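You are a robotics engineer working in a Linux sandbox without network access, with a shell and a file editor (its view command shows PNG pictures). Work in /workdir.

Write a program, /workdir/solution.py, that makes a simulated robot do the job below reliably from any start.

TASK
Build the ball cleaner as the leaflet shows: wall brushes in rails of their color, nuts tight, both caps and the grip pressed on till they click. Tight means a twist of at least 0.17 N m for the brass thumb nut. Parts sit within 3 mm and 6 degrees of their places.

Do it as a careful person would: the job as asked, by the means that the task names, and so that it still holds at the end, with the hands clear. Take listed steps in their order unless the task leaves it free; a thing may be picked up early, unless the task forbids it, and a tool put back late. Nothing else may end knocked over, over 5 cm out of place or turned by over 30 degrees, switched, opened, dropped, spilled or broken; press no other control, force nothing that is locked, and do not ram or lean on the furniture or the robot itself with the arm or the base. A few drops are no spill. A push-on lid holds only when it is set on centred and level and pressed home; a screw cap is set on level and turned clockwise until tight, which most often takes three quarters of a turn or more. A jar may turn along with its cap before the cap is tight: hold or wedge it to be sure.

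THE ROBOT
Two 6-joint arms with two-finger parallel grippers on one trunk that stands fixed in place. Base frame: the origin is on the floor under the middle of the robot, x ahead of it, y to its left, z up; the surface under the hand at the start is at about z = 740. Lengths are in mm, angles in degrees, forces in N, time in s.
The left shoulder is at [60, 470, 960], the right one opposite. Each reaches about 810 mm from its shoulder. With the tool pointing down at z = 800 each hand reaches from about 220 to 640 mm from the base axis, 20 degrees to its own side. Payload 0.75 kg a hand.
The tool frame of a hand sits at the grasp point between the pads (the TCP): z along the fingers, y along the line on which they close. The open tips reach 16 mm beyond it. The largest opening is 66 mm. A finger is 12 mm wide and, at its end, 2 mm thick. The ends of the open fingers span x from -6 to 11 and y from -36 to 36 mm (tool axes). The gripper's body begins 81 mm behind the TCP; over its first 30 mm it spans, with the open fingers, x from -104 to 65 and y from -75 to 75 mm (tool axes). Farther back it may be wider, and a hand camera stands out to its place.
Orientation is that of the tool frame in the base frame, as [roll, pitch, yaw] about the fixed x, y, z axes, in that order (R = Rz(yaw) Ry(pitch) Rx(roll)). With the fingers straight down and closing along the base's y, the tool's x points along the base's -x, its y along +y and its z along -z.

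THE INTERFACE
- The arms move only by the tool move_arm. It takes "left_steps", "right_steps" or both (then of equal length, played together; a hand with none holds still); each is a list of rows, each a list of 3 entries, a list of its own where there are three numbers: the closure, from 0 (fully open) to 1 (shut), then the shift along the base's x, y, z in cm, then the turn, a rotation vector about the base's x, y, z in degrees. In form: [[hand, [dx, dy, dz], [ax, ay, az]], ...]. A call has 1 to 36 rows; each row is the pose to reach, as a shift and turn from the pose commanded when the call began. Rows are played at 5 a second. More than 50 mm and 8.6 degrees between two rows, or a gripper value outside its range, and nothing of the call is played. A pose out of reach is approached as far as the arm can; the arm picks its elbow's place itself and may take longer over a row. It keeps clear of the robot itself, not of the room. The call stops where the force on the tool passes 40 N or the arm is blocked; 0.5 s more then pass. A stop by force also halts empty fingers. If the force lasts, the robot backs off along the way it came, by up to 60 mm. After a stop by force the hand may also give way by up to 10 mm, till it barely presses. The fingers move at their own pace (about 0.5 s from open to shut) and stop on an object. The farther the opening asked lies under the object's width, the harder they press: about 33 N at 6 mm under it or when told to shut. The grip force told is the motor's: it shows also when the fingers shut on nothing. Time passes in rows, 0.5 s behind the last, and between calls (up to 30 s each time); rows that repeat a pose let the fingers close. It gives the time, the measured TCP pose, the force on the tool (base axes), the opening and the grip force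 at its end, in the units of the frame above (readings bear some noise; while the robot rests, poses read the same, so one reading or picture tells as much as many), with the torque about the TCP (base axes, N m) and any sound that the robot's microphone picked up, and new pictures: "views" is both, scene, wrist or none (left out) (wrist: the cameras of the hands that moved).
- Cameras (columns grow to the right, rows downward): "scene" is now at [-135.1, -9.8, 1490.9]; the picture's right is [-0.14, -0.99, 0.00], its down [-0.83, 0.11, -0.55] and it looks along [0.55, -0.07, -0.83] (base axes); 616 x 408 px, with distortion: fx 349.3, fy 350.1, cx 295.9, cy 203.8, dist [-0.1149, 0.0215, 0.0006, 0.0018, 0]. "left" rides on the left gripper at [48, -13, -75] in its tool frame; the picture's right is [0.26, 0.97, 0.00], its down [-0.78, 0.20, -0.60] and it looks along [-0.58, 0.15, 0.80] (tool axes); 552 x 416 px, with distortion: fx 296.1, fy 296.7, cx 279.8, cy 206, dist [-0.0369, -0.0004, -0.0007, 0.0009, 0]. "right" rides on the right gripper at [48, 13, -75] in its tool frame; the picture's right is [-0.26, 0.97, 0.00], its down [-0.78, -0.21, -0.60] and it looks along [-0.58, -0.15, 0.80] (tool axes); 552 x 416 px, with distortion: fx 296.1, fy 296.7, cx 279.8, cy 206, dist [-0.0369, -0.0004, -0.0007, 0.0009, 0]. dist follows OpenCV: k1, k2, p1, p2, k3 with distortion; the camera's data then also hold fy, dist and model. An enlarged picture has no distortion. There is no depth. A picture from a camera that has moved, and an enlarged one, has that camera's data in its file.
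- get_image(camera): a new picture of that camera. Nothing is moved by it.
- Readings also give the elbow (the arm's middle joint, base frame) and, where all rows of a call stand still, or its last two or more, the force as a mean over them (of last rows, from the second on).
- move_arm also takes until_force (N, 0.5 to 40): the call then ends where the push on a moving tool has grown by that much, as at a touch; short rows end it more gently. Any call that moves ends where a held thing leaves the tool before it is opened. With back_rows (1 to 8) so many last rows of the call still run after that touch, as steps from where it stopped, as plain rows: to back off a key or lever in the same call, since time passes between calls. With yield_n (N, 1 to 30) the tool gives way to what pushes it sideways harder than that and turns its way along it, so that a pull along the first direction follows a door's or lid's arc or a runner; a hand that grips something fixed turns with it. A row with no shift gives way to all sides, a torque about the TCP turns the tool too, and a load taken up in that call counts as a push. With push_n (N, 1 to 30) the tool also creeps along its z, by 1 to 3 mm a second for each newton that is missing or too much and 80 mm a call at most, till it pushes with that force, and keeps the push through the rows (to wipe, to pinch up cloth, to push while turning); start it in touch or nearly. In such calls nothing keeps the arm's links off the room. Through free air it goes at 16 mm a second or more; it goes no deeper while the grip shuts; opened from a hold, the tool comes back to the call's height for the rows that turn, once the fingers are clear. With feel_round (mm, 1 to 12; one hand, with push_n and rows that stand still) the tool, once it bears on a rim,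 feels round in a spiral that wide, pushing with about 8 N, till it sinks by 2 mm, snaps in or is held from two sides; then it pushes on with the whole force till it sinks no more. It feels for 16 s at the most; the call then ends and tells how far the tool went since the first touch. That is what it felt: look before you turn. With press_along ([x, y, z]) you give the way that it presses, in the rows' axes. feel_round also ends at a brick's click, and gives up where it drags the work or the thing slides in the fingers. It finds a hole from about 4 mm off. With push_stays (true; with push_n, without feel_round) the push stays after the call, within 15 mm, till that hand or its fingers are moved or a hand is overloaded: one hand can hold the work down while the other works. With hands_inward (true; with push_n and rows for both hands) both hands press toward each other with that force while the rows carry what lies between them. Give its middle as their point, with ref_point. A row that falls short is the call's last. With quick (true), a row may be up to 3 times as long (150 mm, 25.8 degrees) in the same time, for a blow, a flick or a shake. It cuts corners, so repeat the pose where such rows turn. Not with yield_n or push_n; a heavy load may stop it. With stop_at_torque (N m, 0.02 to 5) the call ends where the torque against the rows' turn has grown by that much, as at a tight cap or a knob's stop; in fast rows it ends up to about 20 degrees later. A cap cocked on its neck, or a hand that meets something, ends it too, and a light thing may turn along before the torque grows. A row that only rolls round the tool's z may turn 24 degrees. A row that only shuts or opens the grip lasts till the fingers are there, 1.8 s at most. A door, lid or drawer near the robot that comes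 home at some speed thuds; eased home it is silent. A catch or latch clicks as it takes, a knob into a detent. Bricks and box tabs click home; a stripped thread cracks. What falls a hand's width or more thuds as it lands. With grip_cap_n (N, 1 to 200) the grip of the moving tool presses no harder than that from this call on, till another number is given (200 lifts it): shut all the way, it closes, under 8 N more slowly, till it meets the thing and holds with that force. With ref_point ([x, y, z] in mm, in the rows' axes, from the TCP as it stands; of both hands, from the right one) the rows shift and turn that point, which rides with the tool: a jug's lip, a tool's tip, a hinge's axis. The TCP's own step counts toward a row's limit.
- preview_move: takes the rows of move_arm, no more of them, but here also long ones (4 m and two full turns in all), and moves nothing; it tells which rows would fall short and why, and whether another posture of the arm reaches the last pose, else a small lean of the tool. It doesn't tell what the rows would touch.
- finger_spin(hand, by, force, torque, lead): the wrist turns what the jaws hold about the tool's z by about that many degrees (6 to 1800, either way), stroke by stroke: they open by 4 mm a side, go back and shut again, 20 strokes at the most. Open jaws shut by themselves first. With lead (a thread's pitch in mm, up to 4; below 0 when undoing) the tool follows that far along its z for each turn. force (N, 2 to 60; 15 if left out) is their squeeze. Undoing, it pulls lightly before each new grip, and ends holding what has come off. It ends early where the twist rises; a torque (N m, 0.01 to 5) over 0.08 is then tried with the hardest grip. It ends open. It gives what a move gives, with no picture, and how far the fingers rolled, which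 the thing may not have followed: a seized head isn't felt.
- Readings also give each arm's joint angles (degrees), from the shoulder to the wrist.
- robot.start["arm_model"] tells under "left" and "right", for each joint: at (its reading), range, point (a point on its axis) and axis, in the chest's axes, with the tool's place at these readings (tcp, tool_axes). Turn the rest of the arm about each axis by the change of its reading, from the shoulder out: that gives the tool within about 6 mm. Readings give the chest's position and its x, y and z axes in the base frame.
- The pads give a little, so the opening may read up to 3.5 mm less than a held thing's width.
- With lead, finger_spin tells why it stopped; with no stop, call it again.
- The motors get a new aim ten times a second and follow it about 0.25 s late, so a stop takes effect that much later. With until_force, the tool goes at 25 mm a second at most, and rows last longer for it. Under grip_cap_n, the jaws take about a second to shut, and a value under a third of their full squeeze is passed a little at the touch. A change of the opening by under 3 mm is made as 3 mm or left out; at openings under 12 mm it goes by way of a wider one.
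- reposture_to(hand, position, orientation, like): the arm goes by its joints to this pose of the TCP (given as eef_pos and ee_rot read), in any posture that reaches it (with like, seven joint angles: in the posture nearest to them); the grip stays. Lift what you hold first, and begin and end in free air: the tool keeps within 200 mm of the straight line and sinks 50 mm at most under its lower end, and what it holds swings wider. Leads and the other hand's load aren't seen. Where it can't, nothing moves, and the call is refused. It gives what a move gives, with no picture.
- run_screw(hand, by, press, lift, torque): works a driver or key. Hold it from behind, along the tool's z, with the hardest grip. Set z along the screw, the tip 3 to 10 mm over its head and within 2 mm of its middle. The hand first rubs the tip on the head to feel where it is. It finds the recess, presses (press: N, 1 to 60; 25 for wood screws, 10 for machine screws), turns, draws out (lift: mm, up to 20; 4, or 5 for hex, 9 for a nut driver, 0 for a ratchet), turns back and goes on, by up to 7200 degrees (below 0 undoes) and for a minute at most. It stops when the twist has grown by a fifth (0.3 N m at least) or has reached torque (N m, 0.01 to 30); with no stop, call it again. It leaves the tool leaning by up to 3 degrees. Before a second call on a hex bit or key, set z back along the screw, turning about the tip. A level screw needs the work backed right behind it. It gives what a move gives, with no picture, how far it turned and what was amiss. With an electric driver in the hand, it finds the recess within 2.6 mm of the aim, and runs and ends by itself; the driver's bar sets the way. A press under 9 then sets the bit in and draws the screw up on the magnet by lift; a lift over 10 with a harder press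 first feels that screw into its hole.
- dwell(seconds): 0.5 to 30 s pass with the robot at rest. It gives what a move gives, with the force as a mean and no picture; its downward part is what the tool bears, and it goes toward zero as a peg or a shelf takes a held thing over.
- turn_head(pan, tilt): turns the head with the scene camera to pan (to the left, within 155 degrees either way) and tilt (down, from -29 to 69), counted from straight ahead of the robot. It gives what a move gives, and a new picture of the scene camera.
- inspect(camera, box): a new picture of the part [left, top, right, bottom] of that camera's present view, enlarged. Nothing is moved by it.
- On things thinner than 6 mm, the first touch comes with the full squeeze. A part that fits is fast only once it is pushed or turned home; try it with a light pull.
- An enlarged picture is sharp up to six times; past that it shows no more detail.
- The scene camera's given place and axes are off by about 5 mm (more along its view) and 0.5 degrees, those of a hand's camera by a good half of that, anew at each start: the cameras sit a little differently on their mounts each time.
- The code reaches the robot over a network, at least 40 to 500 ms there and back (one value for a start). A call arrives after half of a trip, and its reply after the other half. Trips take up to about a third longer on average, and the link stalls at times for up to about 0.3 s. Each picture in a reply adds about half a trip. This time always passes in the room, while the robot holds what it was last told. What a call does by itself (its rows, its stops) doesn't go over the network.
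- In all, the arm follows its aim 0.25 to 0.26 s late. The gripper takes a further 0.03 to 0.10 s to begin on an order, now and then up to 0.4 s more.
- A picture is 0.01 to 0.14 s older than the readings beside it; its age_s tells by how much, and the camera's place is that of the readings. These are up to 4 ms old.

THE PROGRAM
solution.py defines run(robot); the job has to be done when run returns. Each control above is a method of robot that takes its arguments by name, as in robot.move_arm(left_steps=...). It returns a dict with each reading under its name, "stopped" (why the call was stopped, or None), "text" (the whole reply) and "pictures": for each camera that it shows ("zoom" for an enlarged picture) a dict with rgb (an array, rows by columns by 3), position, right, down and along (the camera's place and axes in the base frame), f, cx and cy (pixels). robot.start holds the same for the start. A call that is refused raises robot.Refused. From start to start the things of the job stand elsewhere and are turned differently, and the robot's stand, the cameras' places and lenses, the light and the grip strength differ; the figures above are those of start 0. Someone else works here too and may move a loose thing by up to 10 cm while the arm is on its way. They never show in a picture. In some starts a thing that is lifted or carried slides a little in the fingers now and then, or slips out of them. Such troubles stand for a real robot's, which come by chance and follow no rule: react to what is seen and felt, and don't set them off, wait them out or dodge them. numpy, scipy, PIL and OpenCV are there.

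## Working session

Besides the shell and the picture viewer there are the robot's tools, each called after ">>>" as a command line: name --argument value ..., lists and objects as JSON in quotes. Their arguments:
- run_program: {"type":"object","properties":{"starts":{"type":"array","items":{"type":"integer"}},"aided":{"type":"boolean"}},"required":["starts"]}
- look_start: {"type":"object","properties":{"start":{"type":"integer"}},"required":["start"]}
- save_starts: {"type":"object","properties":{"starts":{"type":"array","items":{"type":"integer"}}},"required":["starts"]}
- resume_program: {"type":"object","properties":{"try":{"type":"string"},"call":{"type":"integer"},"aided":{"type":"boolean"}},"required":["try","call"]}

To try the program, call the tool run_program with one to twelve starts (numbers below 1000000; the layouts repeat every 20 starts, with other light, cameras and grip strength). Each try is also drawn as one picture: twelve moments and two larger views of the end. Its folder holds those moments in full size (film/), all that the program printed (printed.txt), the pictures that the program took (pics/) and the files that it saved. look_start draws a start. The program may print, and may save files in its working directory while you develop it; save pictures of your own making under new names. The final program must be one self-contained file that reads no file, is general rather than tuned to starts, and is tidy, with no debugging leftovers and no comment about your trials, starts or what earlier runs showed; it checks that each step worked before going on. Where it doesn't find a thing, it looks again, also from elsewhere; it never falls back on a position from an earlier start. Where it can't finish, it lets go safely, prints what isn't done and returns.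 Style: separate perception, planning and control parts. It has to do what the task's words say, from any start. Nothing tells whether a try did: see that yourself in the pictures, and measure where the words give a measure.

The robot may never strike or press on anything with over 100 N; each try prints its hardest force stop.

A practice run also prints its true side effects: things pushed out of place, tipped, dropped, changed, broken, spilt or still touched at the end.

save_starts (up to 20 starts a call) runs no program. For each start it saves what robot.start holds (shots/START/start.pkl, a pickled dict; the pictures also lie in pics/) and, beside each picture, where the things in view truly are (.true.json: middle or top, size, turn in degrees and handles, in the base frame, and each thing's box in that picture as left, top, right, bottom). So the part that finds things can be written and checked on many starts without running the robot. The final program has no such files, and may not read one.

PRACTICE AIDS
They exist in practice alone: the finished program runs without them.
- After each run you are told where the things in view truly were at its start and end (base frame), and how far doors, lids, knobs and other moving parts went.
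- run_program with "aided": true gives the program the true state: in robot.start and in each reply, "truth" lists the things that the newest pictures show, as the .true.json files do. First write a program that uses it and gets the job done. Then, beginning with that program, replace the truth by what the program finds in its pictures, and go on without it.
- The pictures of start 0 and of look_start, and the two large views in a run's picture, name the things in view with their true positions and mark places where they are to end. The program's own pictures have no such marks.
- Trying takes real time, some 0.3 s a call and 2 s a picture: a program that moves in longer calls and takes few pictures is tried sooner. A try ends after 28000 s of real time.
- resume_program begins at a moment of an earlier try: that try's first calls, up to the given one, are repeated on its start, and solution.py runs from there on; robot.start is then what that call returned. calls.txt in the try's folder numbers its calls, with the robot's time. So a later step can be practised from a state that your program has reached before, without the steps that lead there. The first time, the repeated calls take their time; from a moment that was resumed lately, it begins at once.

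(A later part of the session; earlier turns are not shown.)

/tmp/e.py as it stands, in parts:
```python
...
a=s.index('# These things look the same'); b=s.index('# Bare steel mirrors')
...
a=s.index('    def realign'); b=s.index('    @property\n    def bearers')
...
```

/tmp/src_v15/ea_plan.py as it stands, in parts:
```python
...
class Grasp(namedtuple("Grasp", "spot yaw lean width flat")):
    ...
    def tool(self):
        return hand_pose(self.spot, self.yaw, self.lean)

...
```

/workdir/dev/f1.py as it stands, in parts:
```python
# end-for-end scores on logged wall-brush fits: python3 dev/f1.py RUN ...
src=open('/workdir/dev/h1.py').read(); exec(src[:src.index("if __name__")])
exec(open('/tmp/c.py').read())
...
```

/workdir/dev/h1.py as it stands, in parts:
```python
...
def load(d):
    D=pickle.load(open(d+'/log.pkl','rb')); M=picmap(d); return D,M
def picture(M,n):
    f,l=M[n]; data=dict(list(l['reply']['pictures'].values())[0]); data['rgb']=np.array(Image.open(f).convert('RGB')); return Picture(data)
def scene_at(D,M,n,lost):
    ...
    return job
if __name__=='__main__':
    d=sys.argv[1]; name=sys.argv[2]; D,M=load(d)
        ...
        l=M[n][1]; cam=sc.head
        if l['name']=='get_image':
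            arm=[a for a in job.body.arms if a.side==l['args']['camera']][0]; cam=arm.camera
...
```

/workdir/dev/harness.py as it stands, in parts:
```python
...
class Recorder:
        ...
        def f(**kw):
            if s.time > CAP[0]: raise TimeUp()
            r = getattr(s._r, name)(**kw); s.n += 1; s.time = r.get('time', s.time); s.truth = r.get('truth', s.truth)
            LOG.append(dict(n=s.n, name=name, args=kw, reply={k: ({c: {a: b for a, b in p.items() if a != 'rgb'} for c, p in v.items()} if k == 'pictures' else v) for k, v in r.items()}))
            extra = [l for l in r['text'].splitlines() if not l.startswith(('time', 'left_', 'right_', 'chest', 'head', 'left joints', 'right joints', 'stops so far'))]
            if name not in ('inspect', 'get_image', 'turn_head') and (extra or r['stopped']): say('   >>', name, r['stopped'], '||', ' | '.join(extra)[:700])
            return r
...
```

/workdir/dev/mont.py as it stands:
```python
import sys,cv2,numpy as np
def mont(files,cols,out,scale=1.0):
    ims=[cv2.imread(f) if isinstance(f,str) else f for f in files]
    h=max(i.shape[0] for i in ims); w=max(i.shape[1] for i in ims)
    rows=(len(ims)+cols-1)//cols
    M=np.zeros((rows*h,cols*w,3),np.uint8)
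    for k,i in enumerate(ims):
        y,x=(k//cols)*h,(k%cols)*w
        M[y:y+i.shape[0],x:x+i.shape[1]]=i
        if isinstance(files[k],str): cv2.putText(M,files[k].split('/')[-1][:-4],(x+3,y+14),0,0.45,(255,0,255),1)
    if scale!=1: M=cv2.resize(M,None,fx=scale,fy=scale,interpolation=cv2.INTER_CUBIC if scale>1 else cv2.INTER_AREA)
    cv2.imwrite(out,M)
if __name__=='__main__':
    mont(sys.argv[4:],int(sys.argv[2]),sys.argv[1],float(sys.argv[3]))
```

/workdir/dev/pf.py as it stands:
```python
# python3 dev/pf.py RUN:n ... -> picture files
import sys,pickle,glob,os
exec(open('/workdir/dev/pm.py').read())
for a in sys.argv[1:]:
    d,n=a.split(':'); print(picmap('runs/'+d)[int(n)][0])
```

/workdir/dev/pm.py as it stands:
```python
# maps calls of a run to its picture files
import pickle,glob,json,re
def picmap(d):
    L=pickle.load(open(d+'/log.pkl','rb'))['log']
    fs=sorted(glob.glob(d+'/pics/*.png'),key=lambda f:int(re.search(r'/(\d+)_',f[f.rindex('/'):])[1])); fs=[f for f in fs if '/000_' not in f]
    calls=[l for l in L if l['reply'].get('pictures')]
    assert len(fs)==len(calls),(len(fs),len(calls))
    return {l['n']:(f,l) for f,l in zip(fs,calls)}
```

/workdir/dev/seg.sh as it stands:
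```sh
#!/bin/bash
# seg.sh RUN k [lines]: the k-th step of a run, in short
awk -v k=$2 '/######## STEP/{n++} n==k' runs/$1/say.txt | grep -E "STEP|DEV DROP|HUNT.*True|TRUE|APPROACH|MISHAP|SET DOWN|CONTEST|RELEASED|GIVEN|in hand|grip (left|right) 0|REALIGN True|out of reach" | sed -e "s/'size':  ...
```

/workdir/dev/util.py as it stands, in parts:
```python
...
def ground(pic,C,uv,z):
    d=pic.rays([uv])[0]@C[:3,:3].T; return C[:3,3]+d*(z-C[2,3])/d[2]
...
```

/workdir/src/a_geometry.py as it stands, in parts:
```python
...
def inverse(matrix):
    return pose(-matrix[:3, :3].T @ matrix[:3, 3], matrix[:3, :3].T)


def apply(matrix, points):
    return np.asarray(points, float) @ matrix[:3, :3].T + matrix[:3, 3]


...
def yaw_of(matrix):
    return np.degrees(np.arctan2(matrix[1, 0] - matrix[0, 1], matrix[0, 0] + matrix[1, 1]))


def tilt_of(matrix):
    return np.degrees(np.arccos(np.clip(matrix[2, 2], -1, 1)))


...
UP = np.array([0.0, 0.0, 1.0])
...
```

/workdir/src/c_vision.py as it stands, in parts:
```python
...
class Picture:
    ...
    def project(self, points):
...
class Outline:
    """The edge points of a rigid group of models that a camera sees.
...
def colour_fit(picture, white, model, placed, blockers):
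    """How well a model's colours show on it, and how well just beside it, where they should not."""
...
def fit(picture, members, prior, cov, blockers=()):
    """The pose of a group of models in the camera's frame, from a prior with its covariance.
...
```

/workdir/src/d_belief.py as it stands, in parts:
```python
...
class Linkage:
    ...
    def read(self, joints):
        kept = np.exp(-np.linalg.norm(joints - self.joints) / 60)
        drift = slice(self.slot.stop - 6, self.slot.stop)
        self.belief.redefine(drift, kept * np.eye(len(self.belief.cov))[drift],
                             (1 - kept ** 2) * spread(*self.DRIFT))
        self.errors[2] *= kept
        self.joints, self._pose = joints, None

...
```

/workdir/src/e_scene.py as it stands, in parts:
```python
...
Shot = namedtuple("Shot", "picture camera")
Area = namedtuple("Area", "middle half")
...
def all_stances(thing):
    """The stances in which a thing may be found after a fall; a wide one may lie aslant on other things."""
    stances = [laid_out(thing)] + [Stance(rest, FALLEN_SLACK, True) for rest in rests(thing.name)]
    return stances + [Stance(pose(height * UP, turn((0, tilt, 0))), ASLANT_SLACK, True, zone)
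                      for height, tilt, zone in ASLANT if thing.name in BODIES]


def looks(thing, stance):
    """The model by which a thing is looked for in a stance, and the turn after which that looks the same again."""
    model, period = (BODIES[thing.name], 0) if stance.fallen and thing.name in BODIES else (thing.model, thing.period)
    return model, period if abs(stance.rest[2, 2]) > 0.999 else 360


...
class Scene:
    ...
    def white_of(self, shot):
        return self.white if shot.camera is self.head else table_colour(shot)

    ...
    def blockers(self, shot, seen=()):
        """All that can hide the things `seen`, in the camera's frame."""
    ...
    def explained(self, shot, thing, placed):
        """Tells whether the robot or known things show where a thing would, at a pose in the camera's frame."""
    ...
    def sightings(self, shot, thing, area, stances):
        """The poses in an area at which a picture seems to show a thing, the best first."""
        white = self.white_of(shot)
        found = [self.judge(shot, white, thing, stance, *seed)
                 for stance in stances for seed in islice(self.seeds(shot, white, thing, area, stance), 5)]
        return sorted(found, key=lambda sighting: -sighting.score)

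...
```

```bash
cd /workdir; grep -n "HUNT" runs/032_start146/say.txt | tail -12 | cut -c1-140; grep -n "SIGHT red" runs/032_start146/say.txt | tail -5 | cut -c1-200;  grep -n "HUNT" runs/032_start140/say.txt | tail -22 | cut -c1-140; python3 dev/pf.py 032_start140:198 032_start140:199 032_start140:200 032_start140:201 032_start146:206 032_start146:207
```

```text
414:[226 440.4]   HUNT red wall brush [ 205. -537.] False [ 204.9 -537.4  746.4] tilt 98 12s
416:[230 440.4]   HUNT red wall brush [292   0] False [ 204.9 -537.4  746.4] tilt 98 12s
420:[232 440.4]   HUNT red wall brush [292 390] False [ 204.9 -537.4  746.4] tilt 98 12s
426:[236 440.4]   HUNT red wall brush [ 292 -390] True [ 204.9 -510.5  745.2] tilt 97 23s
446:[243 504.1]   HUNT red wall brush [ 205. -510.] False [ 204.9 -510.5  745.2] tilt 97 13s
448:[247 504.1]   HUNT red wall brush [292   0] False [ 204.9 -510.5  745.2] tilt 97 13s
452:[249 504.1]   HUNT red wall brush [292 390] False [ 204.9 -510.5  745.2] tilt 97 12s
458:[252 504.1]   HUNT red wall brush [ 292 -390] True [ 204.8 -538.   746.1] tilt 98 16s
478:[259 563.1]   HUNT red wall brush [ 205. -538.] False [ 204.8 -538.   746.1] tilt 98 12s
480:[263 563.1]   HUNT red wall brush [292   0] False [ 204.8 -538.   746.1] tilt 98 12s
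484:[265 563.1]   HUNT red wall brush [292 390] False [ 204.8 -538.   746.1] tilt 98 12s
490:[269 563.1]   HUNT red wall brush [ 292 -390] True [ 205.6 -503.1  744.5] tilt 95 21s
454:[252 504.1]   SIGHT red wall brush 1.10 [ 206. -568.  739.] y93 t90 | 1.08 [ 206. -536.  739.] y89 t90 | -0.02 [ 206. -574.  739.] y-88 t90 | -0.18 [ 196. -569.  738.] y2 t90
477:[259 563.1]   SIGHT red wall brush -0.50 [ 260. -612.  738.] y-178 t90 | -0.55 [ 255. -602.  740.] y3 t90 | -0.59 [ 253. -605.  739.] y179 t90 | -0.62 [ 319. -608.  740.] y-176 t90
479:[263 563.1]   SIGHT red wall brush 0.05 [353. 197. 739.] y75 t90 | 0.04 [353. 197. 739.] y-105 t90 | -0.07 [356. 198. 745.] y75 t90 | -0.07 [356. 198. 745.] y-105 t90
483:[265 563.1]   SIGHT red wall brush 0.05 [353. 197. 739.] y75 t90 | 0.04 [353. 197. 739.] y-105 t90 | -0.07 [356. 198. 744.] y75 t90 | -0.08 [356. 198. 744.] y-105 t90
486:[269 563.1]   SIGHT red wall brush 1.14 [ 206. -532.  739.] y93 t90 | 1.07 [ 205. -540.  739.] y96 t90 | -0.40 [ 460. -379.  749.] y-145 t0 | -0.46 [ 466. -394.  749.] y147 t0
133:[69 111.1]   HUNT red wall brush [ 292 -390] False [555.7 152.9 869. ] tilt 8 19s
135:[73 111.1]   HUNT red wall brush [578   0] False [555.7 152.9 869. ] tilt 8 24s
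139:[77 111.1]   HUNT red wall brush [578 390] False [555.7 152.9 869. ] tilt 8 14s
142:[81 111.1]   HUNT red wall brush [ 578 -390] False [555.7 152.9 869. ] tilt 8 8s
151:[83 234.2]   HUNT red wall brush [556. 153.] True [576.2 184.8 762.8] tilt 91 3s
279:[161 362.9]   HUNT blue wall brush [624. 141.] True [673.  193.3 750.1] tilt 0 9s
350:[201 421.4]   HUNT red wall brush [429. 154.] False [429.1 154.4 868.4] tilt 12 10s
353:[205 421.4]   HUNT red wall brush [292   0] False [429.1 154.4 868.4] tilt 12 14s
357:[206 421.4]   HUNT red wall brush [292 390] False [429.1 154.4 868.4] tilt 12 11s
362:[210 421.4]   HUNT red wall brush [ 292 -390] True [ 204.7 -534.8  746.2] tilt 94 15s
382:[218 475.8]   HUNT red wall brush [ 205. -535.] False [ 204.7 -534.8  746.2] tilt 94 14s
384:[222 475.8]   HUNT red wall brush [292   0] False [ 204.7 -534.8  746.2] tilt 94 19s
388:[223 475.8]   HUNT red wall brush [292 390] False [ 204.7 -534.8  746.2] tilt 94 11s
393:[227 475.8]   HUNT red wall brush [ 292 -390] True [ 202.8 -494.8  749.5] tilt 99 11s
413:[235 535.5]   HUNT red wall brush [ 203. -495.] False [ 202.8 -494.8  749.5] tilt 99 13s
415:[239 535.5]   HUNT red wall brush [292   0] False [ 202.8 -494.8  749.5] tilt 99 12s
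419:[240 535.5]   HUNT red wall brush [292 390] False [ 202.8 -494.8  749.5] tilt 99 10s
424:[244 535.5]   HUNT red wall brush [ 292 -390] True [ 207.4 -553.7  741.5] tilt 88 12s
444:[252 587.2]   HUNT red wall brush [ 207. -554.] False [ 207.4 -553.7  741.5] tilt 88 12s
446:[256 587.2]   HUNT red wall brush [292   0] False [ 207.4 -553.7  741.5] tilt 88 11s
450:[257 587.2]   HUNT red wall brush [292 390] False [ 207.4 -553.7  741.5] tilt 88 9s
455:[261 587.2]   HUNT red wall brush [ 292 -390] True [ 206.  -505.9  745.9] tilt 96 10s
runs/032_start140/pics/231_zoom.png
runs/032_start140/pics/232_zoom.png
runs/032_start140/pics/233_zoom.png
runs/032_start140/pics/234_zoom.png
runs/032_start146/pics/233_zoom.png
runs/032_start146/pics/234_zoom.png
```

```bash
cd /workdir; python3 dev/mont.py /tmp/m.png 3 0.8 runs/032_start140/pics/231_zoom.png runs/032_start140/pics/232_zoom.png runs/032_start146/pics/234_zoom.png $(python3 dev/pf.py 032_start140:208 032_start140:207 032_start149:58)
```

```text
(no output)
```

View /tmp/m.png

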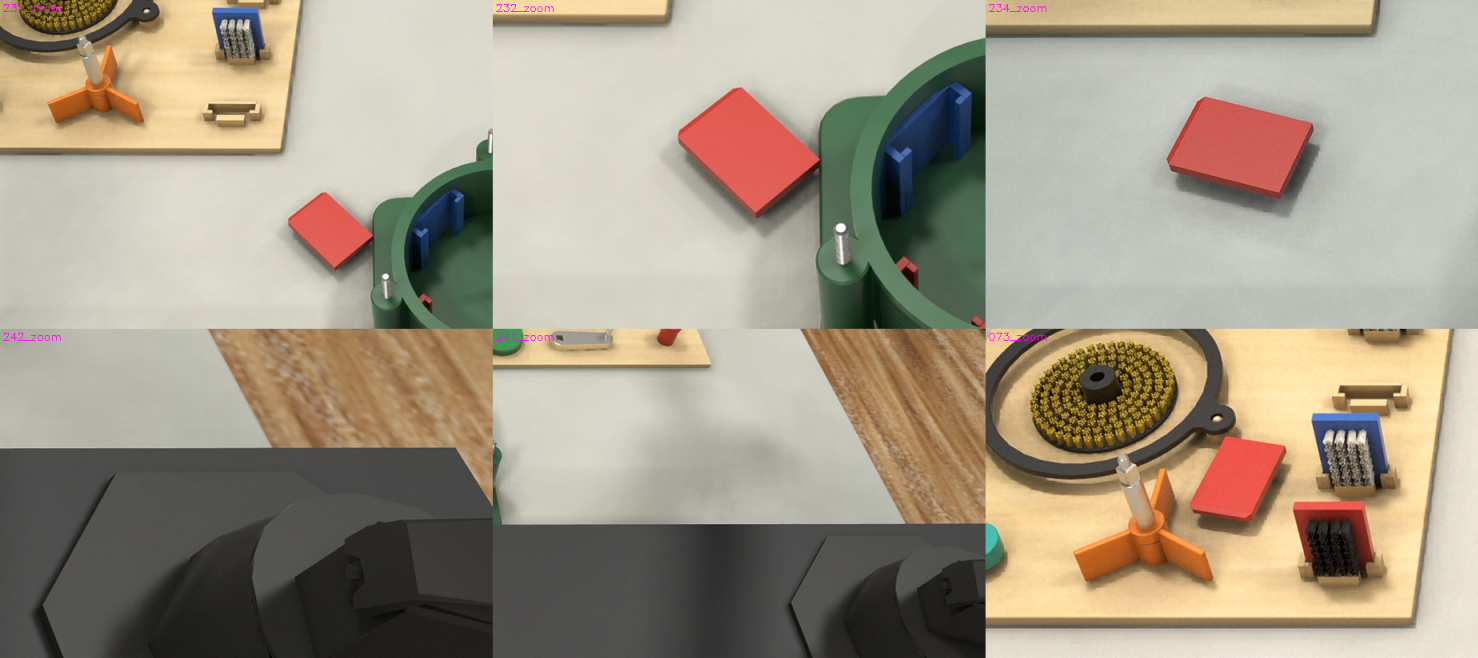

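```bash
cd /workdir; cat > dev/h6.py <<'EOF'
# details of sightings: python3 dev/h6.py NAME RUN:n:x:y:half ...
import time
src=open('/workdir/dev/h1.py').read(); exec(src[:src.index("if __name__")])
name=sys.argv[1]
for arg in sys.argv[2:]:
    d,n,x,y,h=arg.split(':'); n,x,y,h=int(n),int(x),int(y),int(h); D,M=load('runs/'+d)
    job=scene_at(D,M,n,name); sc=job.scene; thing=[t for t in sc.kit if t.name==name][0]
    l=M[n][1]; cam=sc.head
    if l['name']=='get_image':
        arm=[a for a in job.body.arms if a.side==l['args']['camera']][0]; cam=arm.camera
        cp=[f for f in D['fits'] if f['n']==n][-1]['campose']; cam.local=inverse(arm.tool.pose)@cp
    shot=Shot(picture(M,n),cam); white=sc.white_of(shot); im=cv2.resize(shot.picture.rgb[:,:,::-1].copy(),None,fx=2,fy=2)
    found=sc.sightings(shot,thing,Area(np.array([x,y]),(h,h)),all_stances(thing))
    print(arg,'white',white)
    for k,s in enumerate(found[:4]):
        P=s.ground@s.stance.rest; g=inverse(cam.pose)@P; bl=sc.blockers(shot); model=looks(thing,s.stance)[0]
        i,b=colour_fit(shot.picture,white,model,g,bl); f=fit(shot.picture,[(model,np.eye(4))],g,np.eye(6)*.01,bl)
        print(f'  {s.score:.2f} share {f.share:.2f} n {f.count} in {i:.2f} beside {b:.2f} expl',sc.explained(shot,thing,g),apply(P,(model.low+model.high)/2).round(),'yaw',round(yaw_of(s.ground)),'t',round(tilt_of(P)),'x.z',P[2,0].round(2))
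        if k in(0,2):
            o=Outline(shot.picture,[(model,np.eye(4))],g,bl,limit=1500)
            for u,v in shot.picture.project(apply(g,o.points)): cv2.circle(im,(int(u*2+.5),int(v*2+.5)),1,(0,255,255) if k==0 else (255,0,255),-1)
    cv2.imwrite(f'/tmp/h6_{d}_{n}.png',im)
EOF
python3 dev/h6.py "red wall brush" 032_start140:199:346:94:15 032_start146:207:353:197:15 032_start149:58:525:258:15 032_start140:208:205:-535:15; python3 dev/mont.py /tmp/m.png 2 0.6 /tmp/h6_032_start140_199.png /tmp/h6_032_start146_207.png /tmp/h6_032_start149_58.png /tmp/h6_032_start140_208.png
```

```text
032_start140:199:346:94:15 white [210.22 208.35 196.17]
  0.14 share 0.90 n 126 in 0.40 beside 0.00 expl False [344.  96. 750.] yaw 45 t 89 x.z 1.0
  0.12 share 0.90 n 126 in 0.38 beside 0.00 expl False [344.  96. 750.] yaw -135 t 91 x.z 1.0
  0.11 share 0.89 n 126 in 0.38 beside 0.00 expl False [345.  96. 748.] yaw -135 t 91 x.z 1.0
  -0.08 share 0.85 n 117 in 0.11 beside 0.00 expl False [348.  97. 753.] yaw -136 t 86 x.z -1.0
032_start146:207:353:197:15 white [184.92 189.19 181.62]
  0.05 share 0.93 n 126 in 0.20 beside 0.00 expl False [353. 197. 748.] yaw 75 t 89 x.z 1.0
  0.04 share 0.93 n 126 in 0.18 beside 0.00 expl False [353. 197. 748.] yaw -105 t 91 x.z 1.0
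  -0.07 share 0.90 n 127 in 0.05 beside 0.00 expl False [356. 198. 753.] yaw 75 t 90 x.z -1.0
  -0.08 share 0.89 n 117 in 0.05 beside 0.00 expl False [356. 198. 752.] yaw -105 t 90 x.z -1.0
032_start149:58:525:258:15 white [250.97 244.27 230.64]
  1.27 share 0.81 n 126 in 0.82 beside 0.06 expl False [523. 260. 754.] yaw 170 t 94 x.z 1.0
  1.25 share 0.81 n 126 in 0.86 beside 0.14 expl False [523. 260. 753.] yaw -10 t 87 x.z 1.0
  1.25 share 0.80 n 126 in 0.85 beside 0.15 expl False [522. 259. 755.] yaw -10 t 86 x.z 1.0
  -0.11 share 0.81 n 127 in 0.20 beside 0.09 expl False [529. 261. 757.] yaw -10 t 93 x.z -1.0
032_start140:208:205:-535:15 white [210.22 208.35 196.17]
  1.13 share 0.62 n 39 in 0.88 beside 0.13 expl False [ 206. -509.  746.] yaw 90 t 92 x.z -1.0
  1.12 share 0.60 n 40 in 0.90 beside 0.09 expl False [ 207. -542.  747.] yaw 92 t 88 x.z -0.98
  -0.16 share 0.34 n 19 in 0.75 beside 0.00 expl True [ 195. -520.  747.] yaw -175 t 88 x.z -0.99
  -0.18 share 0.52 n 32 in 0.65 beside 0.17 expl True [ 200. -528.  746.] yaw 7 t 104 x.z -0.95
```

View /tmp/m.png

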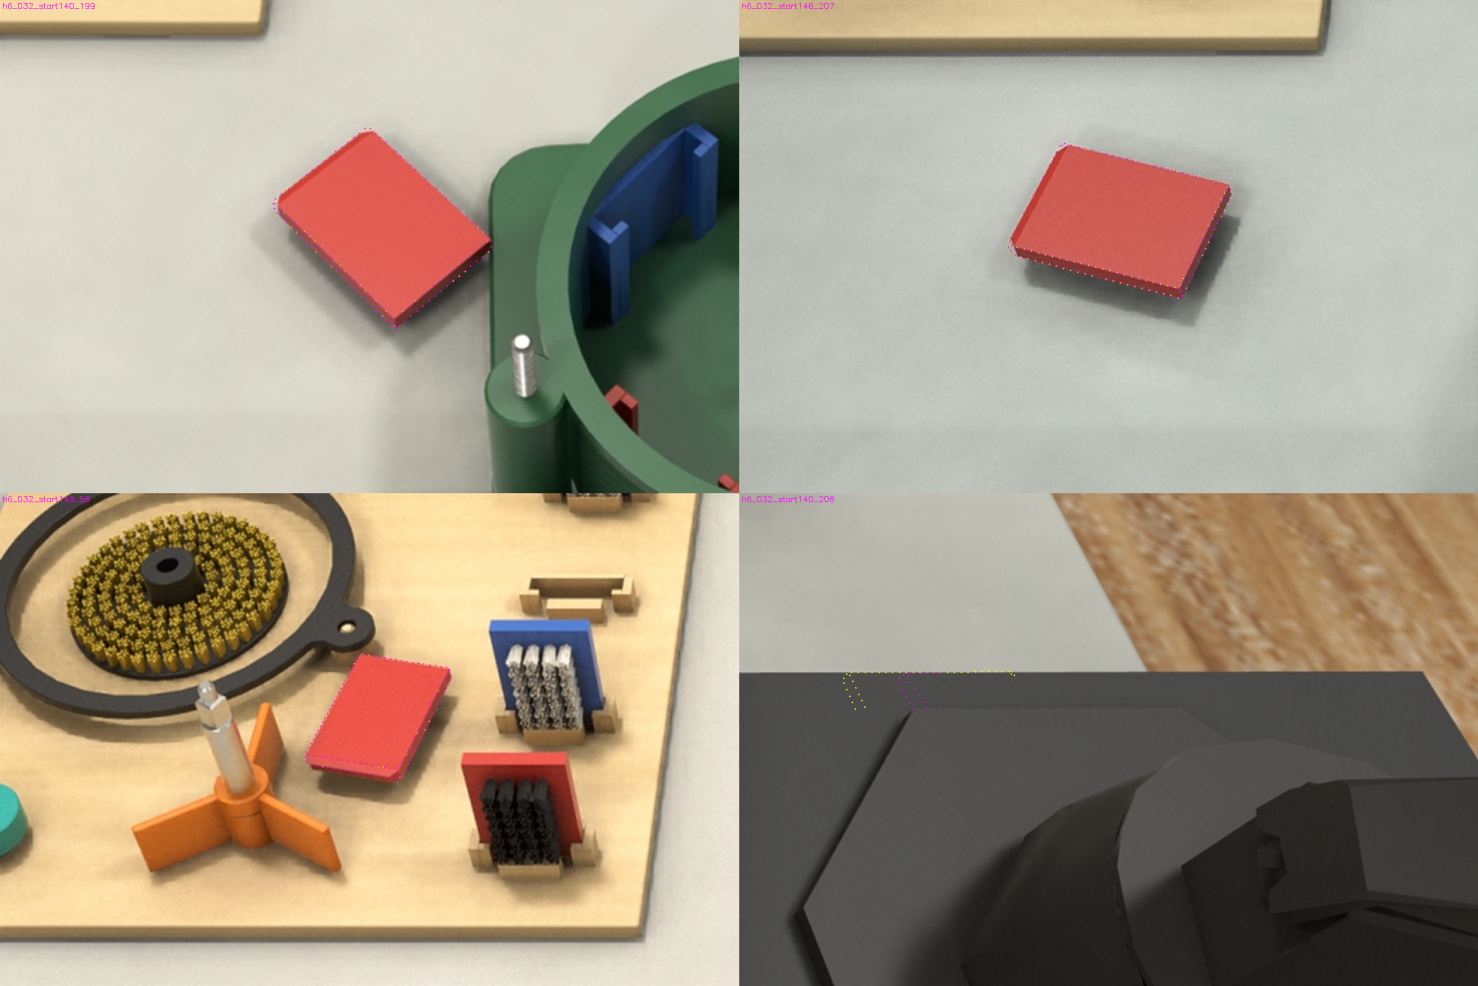

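```bash
cd /workdir; python3 - <<'EOF'
from PIL import Image; import numpy as np
for f,xy,w in (('032_start140/pics/232_zoom.png',(320,190),(210.2,208.4,196.2)),('032_start146/pics/234_zoom.png',(320,185),(184.9,189.2,181.6)),('032_start149/pics/073_zoom.png',(315,185),(251,244.3,230.6))):
    a=np.array(Image.open('runs/'+f).convert('RGB')).astype(float); p=a[xy[1]-8:xy[1]+8,xy[0]-8:xy[0]+8].mean((0,1))/w; print(f,(p/p.mean()).round(2),p.mean().round(2))
EOF
for s in 141 147; do echo == $s; dev/seg.sh 032_start$s 3 34; done
```

```text
032_start140/pics/232_zoom.png [1.65 0.69 0.66] 0.65
032_start146/pics/234_zoom.png [1.6  0.71 0.68] 0.69
032_start149/pics/073_zoom.png [1.76 0.65 0.59] 0.54
== 141
[134 269.2] ######## STEP crank
[134 269.2] ===== APPROACH crank right [ 0. -16. 9.] yaw -90 lean 0 tilt 0 w 22.5 at [ 471. -242. 748.]
[140 282.3] grip right 0 -> 21.4 27.1 [-0.1 -1. 3.5]
[142 284.0] in hand [ 0.2 -0.1 0.2 -0.5 0.5 0. ]
[144 289.4] grip right 0 -> 0.0 18.6 [-3.5 -5.5 -0.6]
[144 289.4] DEV DROP crank from [327. -73. 894.]
[144 289.4] MISHAP the crank was let go
[153 295.1] TRUE {'centre': [387.0, -162.0, 758.0], 'yaw': -89.0, 'tilt': 0
[157 295.1] TRUE {'centre': [387.0, -162.0, 758.0], 'yaw': -89.0, 'tilt': 0
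[165 295.1] HUNT crank [ 292 -390] True [ 222.7 -282.4 759.8] tilt 114 17s
[165 295.1] MISHAP no hand can bring the crank to its place
[173 373.3] HUNT crank [ 223. -282.] True [ 226.5 -331. 753.1] tilt 114 13s
[173 373.3] MISHAP no hand can bring the crank to its place
[181 400.8] HUNT crank [ 227. -331.] True [ 226.4 -348.6 753.9] tilt 115 14s
[181 400.8] ===== APPROACH crank right [ 0. -62. 25.] yaw 180 lean 130 tilt 16 w 8 at [ 226. -349. 754.]
[187 429.2] MISHAP the crank is not where it was
[196 435.1] HUNT crank [ 226. -349.] True [ 224.6 -314.3 757.1] tilt 114 14s
[196 435.1] ===== APPROACH crank right [ 0. -62. 25.] yaw 180 lean 130 tilt 16 w 8 at [ 225. -314. 757.]
[202 463.9] MISHAP the crank is not where it was
[202 463.9] GIVEN UP the crank is not where it was
== 147
[209 460.4] ######## STEP crank
[209 460.4] ===== APPROACH crank right [ 0. -16. 9.] yaw -90 lean 0 tilt 0 w 22.5 at [ 473. -248. 749.]
[217 475.0] grip right 0 -> 21.4 32.9 [ 2.5 0.6 -0.1]
[219 476.5] in hand [-0.2 -2.2 -3. -2. 1.1 -0.2]
[221 481.4] grip right 0 -> 0.0 23.2 [-2. -2.9 -1.1]
[221 481.4] DEV DROP crank from [361. -93. 902.]
[221 481.4] MISHAP the crank was let go
[230 486.7] HUNT crank [361. -93.] True [ 349.4 -135.3 764.2] tilt 102 14s
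[230 486.7] TRUE {'centre': [408.0, -167.0, 758.0], 'yaw': -94.0, 'tilt': 0
[230 486.7] MISHAP no hand can bring the crank to its place
[238 506.4] TRUE {'centre': [408.0, -167.0, 758.0], 'yaw': -94.0, 'tilt': 0
[242 506.4] TRUE {'centre': [408.0, -167.0, 758.0], 'yaw': -94.0, 'tilt': 0
[246 506.4] HUNT crank [292 390] True [225.6 577.2 762.3] tilt 114 16s
[246 506.4] MISHAP no hand can bring the crank to its place
[258 562.5] TRUE {'centre': [408.0, -167.0, 758.0], 'yaw': -94.0, 'tilt': 0
[262 562.5] HUNT crank [292 390] True [229.8 519.4 753. ] tilt 114 15s
[262 562.5] ===== APPROACH crank left [ 0. -62. 25.] yaw 180 lean 130 tilt 18 w 8 at [230. 519. 753.]
[271 626.8] grip left 0 -> 0.0 26.1 [-0.7 0.4 2.4]
[271 626.8] MISHAP the fingers missed the crank
[280 630.8] HUNT crank [230. 519.] True [227.9 614.9 757.2] tilt 114 13s
[280 630.8] ===== APPROACH crank left [ 0. -62. 25.] yaw 0 lean 130 tilt 16 w 8 at [228. 615. 757.]
[288 659.0] MISHAP the crank is not where it was
[288 659.0] GIVEN UP the crank is not where it was
```

```bash
cd /workdir; grep -n "SIGHT crank" runs/032_start141/say.txt | sed -n 2,4p | cut -c1-200; grep -n "SIGHT crank" runs/032_start147/say.txt | sed -n 2,4p | cut -c1-200; python3 dev/h6.py crank 032_start141:150:387:-162:30 032_start147:227:408:-167:30 032_start147:227:349:-135:15 032_start141:163:223:-282:15; python3 dev/mont.py /tmp/m.png 2 0.6 /tmp/h6_032_start141_150.png /tmp/h6_032_start147_227.png /tmp/h6_032_start141_163.png  $(python3 dev/pf.py 032_start147:228)
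```

```text
260:[153 295.1]   SIGHT crank 0.75 [ 274. -110.  818.] y-86 t90 | 0.66 [ 387. -131.  739.] y2 t0 | 0.65 [ 384. -160.  745.] y3 t0 | 0.64 [ 385. -161.  741.] y4 t0
263:[157 295.1]   SIGHT crank 0.86 [237.  42. 745.] y-83 t90 | 0.80 [268.  54. 747.] y-87 t90 | 0.77 [244.  47. 840.] y-88 t90 | 0.76 [234.  48. 817.] y-87 t90
266:[161 295.1]   SIGHT crank -0.36 [245. 601. 738.] y-94 t90 | -0.36 [239. 601. 738.] y98 t90 | -0.39 [244. 582. 739.] y82 t90 | -0.39 [245. 581. 741.] y-96 t90
383:[230 486.7]   SIGHT crank 1.03 [ 319. -124.  748.] y-85 t90 | 0.97 [ 417. -171.  738.] y-6 t0 | 0.95 [ 418. -140.  740.] y-5 t0 | 0.92 [ 416. -170.  739.] y-6 t0
405:[238 506.4]   SIGHT crank 0.97 [ 417. -171.  738.] y-6 t0 | 0.95 [ 418. -140.  740.] y-5 t0 | 0.92 [ 415. -170.  741.] y-6 t0 | 0.90 [ 418. -140.  740.] y-5 t0
408:[242 506.4]   SIGHT crank 0.97 [ 417. -171.  738.] y-6 t0 | 0.95 [ 418. -140.  740.] y-5 t0 | 0.92 [ 416. -170.  739.] y-6 t0 | 0.91 [ 418. -140.  740.] y-5 t0
032_start141:150:387:-162:30 white [202.13 206.24 199.64]
  0.80 share 0.68 n 198 in 0.97 beside 0.98 expl False [ 385. -164.  752.] yaw 4 t 58 x.z -0.85
  0.78 share 0.59 n 219 in 0.98 beside 0.81 expl False [ 389. -161.  755.] yaw 0 t 6 x.z 0.09
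  0.76 share 0.57 n 220 in 0.98 beside 0.81 expl False [ 388. -161.  756.] yaw 1 t 5 x.z 0.08
  0.71 share 0.57 n 221 in 0.98 beside 0.89 expl False [ 388. -161.  757.] yaw 2 t 0 x.z 0.01
032_start147:227:408:-167:30 white [248.19 241.   227.85]
  0.91 share 0.67 n 219 in 0.98 beside 0.70 expl False [ 416. -170.  757.] yaw -5 t 0 x.z -0.0
  0.91 share 0.67 n 219 in 0.98 beside 0.70 expl False [ 416. -170.  757.] yaw -5 t 0 x.z -0.0
  0.87 share 0.67 n 215 in 0.97 beside 0.74 expl False [ 415. -170.  758.] yaw -8 t 4 x.z 0.01
  0.86 share 0.66 n 220 in 0.98 beside 0.77 expl False [ 417. -170.  756.] yaw -4 t 3 x.z -0.05
032_start147:227:349:-135:15 white [248.19 241.   227.85]
  0.82 share 0.60 n 154 in 0.96 beside 0.55 expl False [ 329. -147.  751.] yaw -85 t 78 x.z -0.98
  0.78 share 0.50 n 196 in 0.98 beside 0.63 expl False [ 349. -118.  760.] yaw 95 t 102 x.z -0.97
  -0.23 share 0.28 n 148 in 0.98 beside 0.57 expl False [ 331. -121.  758.] yaw -85 t 105 x.z 0.97
  -0.31 share 0.47 n 128 in 0.94 beside 0.47 expl False [ 331. -146.  751.] yaw 95 t 79 x.z 0.98
032_start141:163:223:-282:15 white [202.13 206.24 199.64]
  1.01 share 0.69 n 177 in 0.98 beside 0.54 expl False [ 208. -298.  751.] yaw 0 t 114 x.z 0.91
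  1.00 share 0.70 n 173 in 0.98 beside 0.59 expl False [ 208. -268.  751.] yaw -179 t 114 x.z -0.91
  0.99 share 0.69 n 178 in 0.98 beside 0.56 expl False [ 208. -272.  751.] yaw 1 t 114 x.z 0.91
  0.89 share 0.59 n 200 in 0.99 beside 0.59 expl False [ 234. -300.  751.] yaw 1 t 66 x.z -0.91
```

View /tmp/m.png

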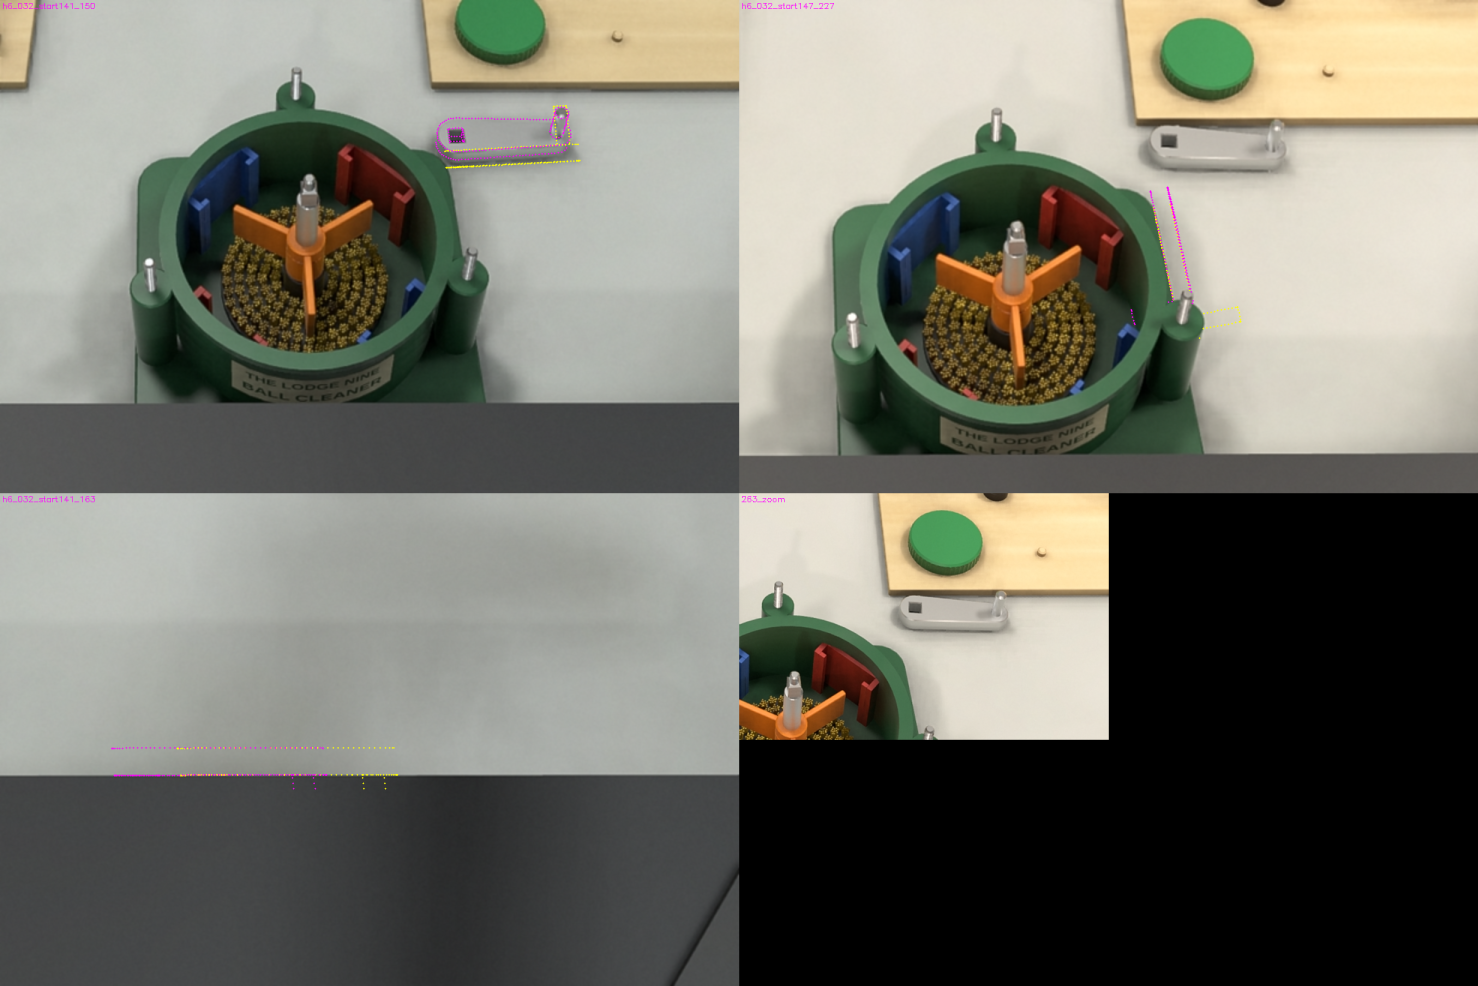

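```bash
cd /workdir; echo == 144; dev/seg.sh 032_start144 1 14; echo == 148; for k in 3 4; do dev/seg.sh 032_start148 $k 24; done; echo == 150; grep -n -B8 "steps farther" runs/032_start150/say.txt | cut -c1-220 | head -30
```

```text
== 144
[32 81.5] ######## STEP floor brush
[32 81.5] ===== APPROACH floor brush left [ 0. 0. 20.] yaw 160 lean 0 tilt 0 w 23 at [603. 344. 749.]
[40 94.4] grip left 0 -> 20.6 27.1 [-6.9 2.4 1.5]
[42 95.9] in hand [-0.4 0.1 -1.1 -0.3 1. 0. ]
[43 102.1] MISHAP the floor brush slipped out of the fingers
[51 108.8] TRUE {'centre': [274.0, -57.0, 795.0], 'yaw': -132.0, 'tilt': 40
[54 108.8] TRUE {'centre': [274.0, -57.0, 795.0], 'yaw': -132.0, 'tilt': 40
[66 123.2] TRUE {'centre': [274.0, -57.0, 795.0], 'yaw': -132.0, 'tilt': 40
[68 125.3] TRUE {'centre': [274.0, -57.0, 795.0], 'yaw': -132.0, 'tilt': 40
[70 128.4] TRUE {'centre': [274.0, -57.0, 795.0], 'yaw': -132.0, 'tilt': 40
[73 137.5] TRUE {'centre': [274.0, -57.0, 795.0], 'yaw': -132.0, 'tilt': 40
[75 142.1] TRUE {'centre': [274.0, -57.0, 795.0], 'yaw': -132.0, 'tilt': 40
[87 155.3] TRUE {'centre': [274.0, -57.0, 795.0], 'yaw': -132.0, 'tilt': 40
[90 155.3] TRUE {'centre': [274.0, -57.0, 795.0], 'yaw': -132.0, 'tilt': 40
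== 148
[101 165.6] ######## STEP nut
[101 165.6] ===== APPROACH nut right [ 0. 0. 11.] yaw -140 lean 34 tilt 34 w 25 at [ 677. -158. 748.]
[111 179.5] grip right 0 -> 23.8 25.8 [3.5 2. 0.8]
[113 180.9] in hand [-0.3 -0.2 1.1 -0.2 -0.2 -0.2]
[115 185.1] grip right 0 -> 0.0 20.3 [10.7 7.4 -0.6]
[115 185.1] DEV DROP nut from [595. -96. 867.]
[115 185.1] MISHAP the nut was let go
[122 190.6] HUNT nut [595. -96.] True [ 630.5 -147.4 756.3] tilt 46 7s
[122 190.6] TRUE {'centre': [631.0, -145.0, 757.0], 'yaw': -129.0, 'tilt': 180
[122 190.6] TRUE {'centre': [609.0, -156.0, 757.0], 'yaw': -90.0, 'tilt': 0
[122 190.6] TRUE {'centre': [544.0, -155.0, 757.0], 'yaw': -90.0, 'tilt': 0
[122 190.6] MISHAP no hand can bring the nut to its place
[128 201.2] HUNT nut [ 630. -147.] True [ 632.7 -146.7 743. ] tilt 5 6s
[128 201.2] TRUE {'centre': [631.0, -145.0, 757.0], 'yaw': -129.0, 'tilt': 180
[128 201.2] TRUE {'centre': [609.0, -156.0, 757.0], 'yaw': -90.0, 'tilt': 0
[128 201.2] TRUE {'centre': [544.0, -155.0, 757.0], 'yaw': -90.0, 'tilt': 0
[128 201.2] MISHAP no hand can bring the nut to its place
[134 210.8] HUNT nut [ 633. -147.] True [ 634.5 -147.4 763.9] tilt 179 7s
[134 210.8] TRUE {'centre': [631.0, -145.0, 757.0], 'yaw': -129.0, 'tilt': 180
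[134 210.8] TRUE {'centre': [609.0, -156.0, 757.0], 'yaw': -90.0, 'tilt': 0
[134 210.8] TRUE {'centre': [544.0, -155.0, 757.0], 'yaw': -90.0, 'tilt': 0
[134 210.8] MISHAP no hand can bring the nut to its place
[140 221.3] HUNT nut [ 635. -147.] True [ 613. -158.6 746.2] tilt 0 7s
[140 221.3] TRUE {'centre': [631.0, -145.0, 757.0], 'yaw': -129.0, 'tilt': 180
[161 256.8] ######## STEP nut
[161 256.8] ===== APPROACH nut right [ 0. 0. 11.] yaw -160 lean 18 tilt 18 w 25 at [ 611. -159. 748.]
[169 267.4] grip right 0 -> 22.1 26.0 [10.1 5.2 1.1]
[171 268.9] in hand [-3.7 -1.2 -2.2 0.3 1.6 -0.3]
[173 273.4] grip right 0 -> 0.0 19.5 [ 4.9 5. -0.6]
[173 273.4] DEV DROP nut from [419. -86. 892.]
[173 273.4] MISHAP the nut was let go
[180 278.6] HUNT nut [419. -86.] True [501.9 -97.8 739.4] tilt 0 6s
[180 278.6] TRUE {'centre': [507.0, -95.0, 748.0], 'yaw': -135.0, 'tilt': 180
[180 278.6] TRUE {'centre': [376.0, -20.0, 843.0], 'yaw': -66.0, 'tilt': 0
[180 278.6] TRUE {'centre': [543.0, -156.0, 757.0], 'yaw': -90.0, 'tilt': 0
[180 278.6] ===== APPROACH nut right [ 0. 0. 11.] yaw 120 lean 0 tilt 0 w 25 at [502. -98. 739.]
[186 296.9] grip right 0 -> 22.4 26.2 [-1.2 -0.5 6.8]
[188 298.3] in hand [-0.1 0.4 -1.1 -1.4 -1.1 0.2]
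[198 310.9] RELEASED nut [ 0.3 -0.6 -4.9 -0.4 0.1 -0. ]
[198 310.9] ===== APPROACH nut right [ 0. 0. 11.] yaw 140 lean 0 tilt 0 w 25 at [ 272. -124. 823.]
[204 318.0] grip right 0 -> 24.1 26.2 [-0.1 -0.3 6.5]
[206 319.4] in hand [-0.2 0. 1.1 -0.7 0. -0.1]
[216 330.1] RELEASED nut [ 0.7 0.1 -6.5 0.1 0.6 -0. ]
[216 330.1] ===== APPROACH nut right [ 0. 0. 11.] yaw 160 lean 0 tilt 0 w 25 at [ 274. -122. 822.]
[224 339.1] grip right 0 -> 22.8 26.0 [-2.6 -5. 5. ]
[226 340.6] in hand [-0.9 0.5 1.5 -1.7 -5.1 -0.4]
[236 351.6] RELEASED nut [ 0. 0.1 -5.1 -1.6 -0. 0. ]
[236 351.6] ===== APPROACH nut right [ 0. 0. 11.] yaw 180 lean 0 tilt 2 w 25 at [ 272. -122. 823.]
== 150
188-[101 212.3]   RELEASED rotor [ 0.4 -0.  -0.1 -0.1  1.1  0. ]
189-[101 212.3] ===== APPROACH rotor left [ 0.  0. 55.] yaw 160 lean 90 tilt 27 w 12 at [513.  12. 769.]
190-[102 229.8] move l by [ 3.2 -4.2  7.8] off [ 0.3 -2.3  3.1] Fz 2.3 w 23.8
191-[103 229.8]   fit left rotor share 0.60 n 260 twist [-0.9 -1.8 -2.9 -0.3  0.1 -0. ] 0.1s 
192-[104 231.5] move l by [  2.4   1.8 -25.6] off [-1.4 -0.3  0.5] Fz 2.3 w 23.8
193-[105 231.5]   fit left rotor share 0.66 n 238 twist [-0.5  0.1 -0.   0.1  0.   0.1] 0.1s 
194-[106 231.5]   REALIGN True
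195-[106 231.5] ===== APPROACH rotor left [ 0.  0. 55.] yaw -80 lean 90 tilt 27 w 12 at [513.  12. 770.]
196:[106 231.5] MISHAP move_arm was refused: row 5 steps farther than a row can; nothing moved
```

```bash
cd /workdir; grep -c "GIVEN UP" runs/032_*/say.txt | tr '\n' ' '; echo; echo == 147; dev/seg.sh 032_start147 2 30; echo == 141; dev/seg.sh 032_start141 5 20
```

```text
runs/032_start140/say.txt:1 runs/032_start141/say.txt:2 runs/032_start142/say.txt:0 runs/032_start143/say.txt:2 runs/032_start144/say.txt:1 runs/032_start145/say.txt:0 runs/032_start146/say.txt:1 runs/032_start147/say.txt:2 runs/032_start148/say.txt:1 runs/032_start149/say.txt:2 runs/032_start150/say.txt:0 runs/032_start152/say.txt:2 
== 147
[68 137.5] ######## STEP rotor
[68 137.5] ===== APPROACH rotor left [ 0. 0. 60.] yaw -80 lean 0 tilt 0 w 12 at [484. 301. 749.]
[75 148.6] grip left 0 -> 10.6 32.8 [-0.2 0.5 4.4]
[77 150.2] in hand [ 0.5 -0. 0.1 0.1 -0.4 -0.2]
[79 155.1] grip left 0 -> 0.0 26.3 [-7.6 8.5 -1.7]
[79 155.1] DEV DROP rotor from [420. 97. 866.]
[79 155.1] MISHAP the rotor was let go
[88 160.4] HUNT rotor [420. 97.] True [424.3 115.4 757.7] tilt 90 21s
[88 160.4] TRUE {'centre': [371.0, 102.0, 759.0], 'yaw': -62.0, 'tilt': 90
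[88 160.4] ===== APPROACH rotor left [ 0. 0. 55.] yaw 180 lean 90 tilt 0 w 12 at [424. 115. 758.]
[93 203.9] REALIGN True
[93 203.9] ===== APPROACH rotor left [ 0. 0. 55.] yaw -60 lean 90 tilt 0 w 12 at [422. 114. 761.]
[98 214.8] REALIGN True
[98 214.8] ===== APPROACH rotor left [ 0. 0. 55.] yaw 180 lean 90 tilt 0 w 12 at [422. 114. 761.]
[103 233.1] REALIGN True
[103 233.1] ===== APPROACH rotor left [ 0. 0. 55.] yaw -60 lean 90 tilt 0 w 12 at [422. 114. 761.]
[109 244.6] REALIGN True
[109 244.6] ===== APPROACH rotor left [ 0. 0. 55.] yaw 180 lean 90 tilt 0 w 12 at [422. 114. 761.]
[114 264.2] REALIGN True
[114 264.2] MISHAP the rotor does not sit right
[119 271.3] ===== APPROACH rotor left [ 0. 0. 55.] yaw -60 lean 90 tilt 0 w 12 at [422. 114. 762.]
[124 286.0] REALIGN True
[124 286.0] ===== APPROACH rotor left [ 0. 0. 55.] yaw 180 lean 90 tilt 0 w 12 at [421. 114. 762.]
[133 310.3] grip left 0 -> 10.9 33.1 [ 1.2 -1.8 4.8]
[136 311.8] in hand [-1.5 0. 1. -0. 0.3 -0.2]
[136 311.8] SET DOWN rotor [513. 12. 771.] tilt 108
[145 339.5] RELEASED rotor [0.5 0. 0.1 0.3 0.2 0.1]
[145 339.5] ===== APPROACH rotor left [ 0. 0. 55.] yaw 160 lean 90 tilt 27 w 12 at [513. 12. 771.]
[150 356.8] REALIGN True
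[150 356.8] ===== APPROACH rotor left [ 0. 0. 55.] yaw -80 lean 90 tilt 27 w 12 at [512. 13. 771.]
== 141
[219 484.1] ######## STEP shaft cap
[219 484.1] ===== APPROACH shaft cap right [0. 0. 9.] yaw -160 lean 0 tilt 0 w 20.6 at [ 532. -216. 748.]
[225 497.8] grip right 0 -> 19.5 26.7 [4.7 2.2 5.8]
[227 499.4] in hand [ 0.4 0.1 0.6 -0.3 2.1 0.3]
[229 504.4] grip right 0 -> 0.0 19.6 [ 4. 4. -0.5]
[229 504.4] DEV DROP shaft cap from [ 417. -105. 893.]
[229 504.4] MISHAP the shaft cap was let go
[237 510.0] TRUE {'centre': [487.0, -163.0, 770.0], 'yaw': -81.0, 'tilt': 0
[241 510.0] TRUE {'centre': [487.0, -163.0, 770.0], 'yaw': -81.0, 'tilt': 0
[248 547.8] TRUE {'centre': [487.0, -163.0, 770.0], 'yaw': -81.0, 'tilt': 0
[252 557.1] TRUE {'centre': [487.0, -163.0, 770.0], 'yaw': -81.0, 'tilt': 0
[256 570.4] TRUE {'centre': [487.0, -163.0, 770.0], 'yaw': -81.0, 'tilt': 0
[260 583.8] TRUE {'centre': [487.0, -163.0, 770.0], 'yaw': -81.0, 'tilt': 0
[269 591.7] TRUE {'centre': [487.0, -163.0, 770.0], 'yaw': -81.0, 'tilt': 0
[274 591.7] TRUE {'centre': [487.0, -163.0, 770.0], 'yaw': -81.0, 'tilt': 0
[281 630.3] TRUE {'centre': [487.0, -163.0, 770.0], 'yaw': -81.0, 'tilt': 0
[285 639.0] TRUE {'centre': [487.0, -163.0, 770.0], 'yaw': -81.0, 'tilt': 0
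[289 651.7] TRUE {'centre': [487.0, -163.0, 770.0], 'yaw': -81.0, 'tilt': 0
[293 664.4] TRUE {'centre': [487.0, -163.0, 770.0], 'yaw': -81.0, 'tilt': 0
[302 672.2] TRUE {'centre': [487.0, -163.0, 770.0], 'yaw': -81.0, 'tilt': 0
```

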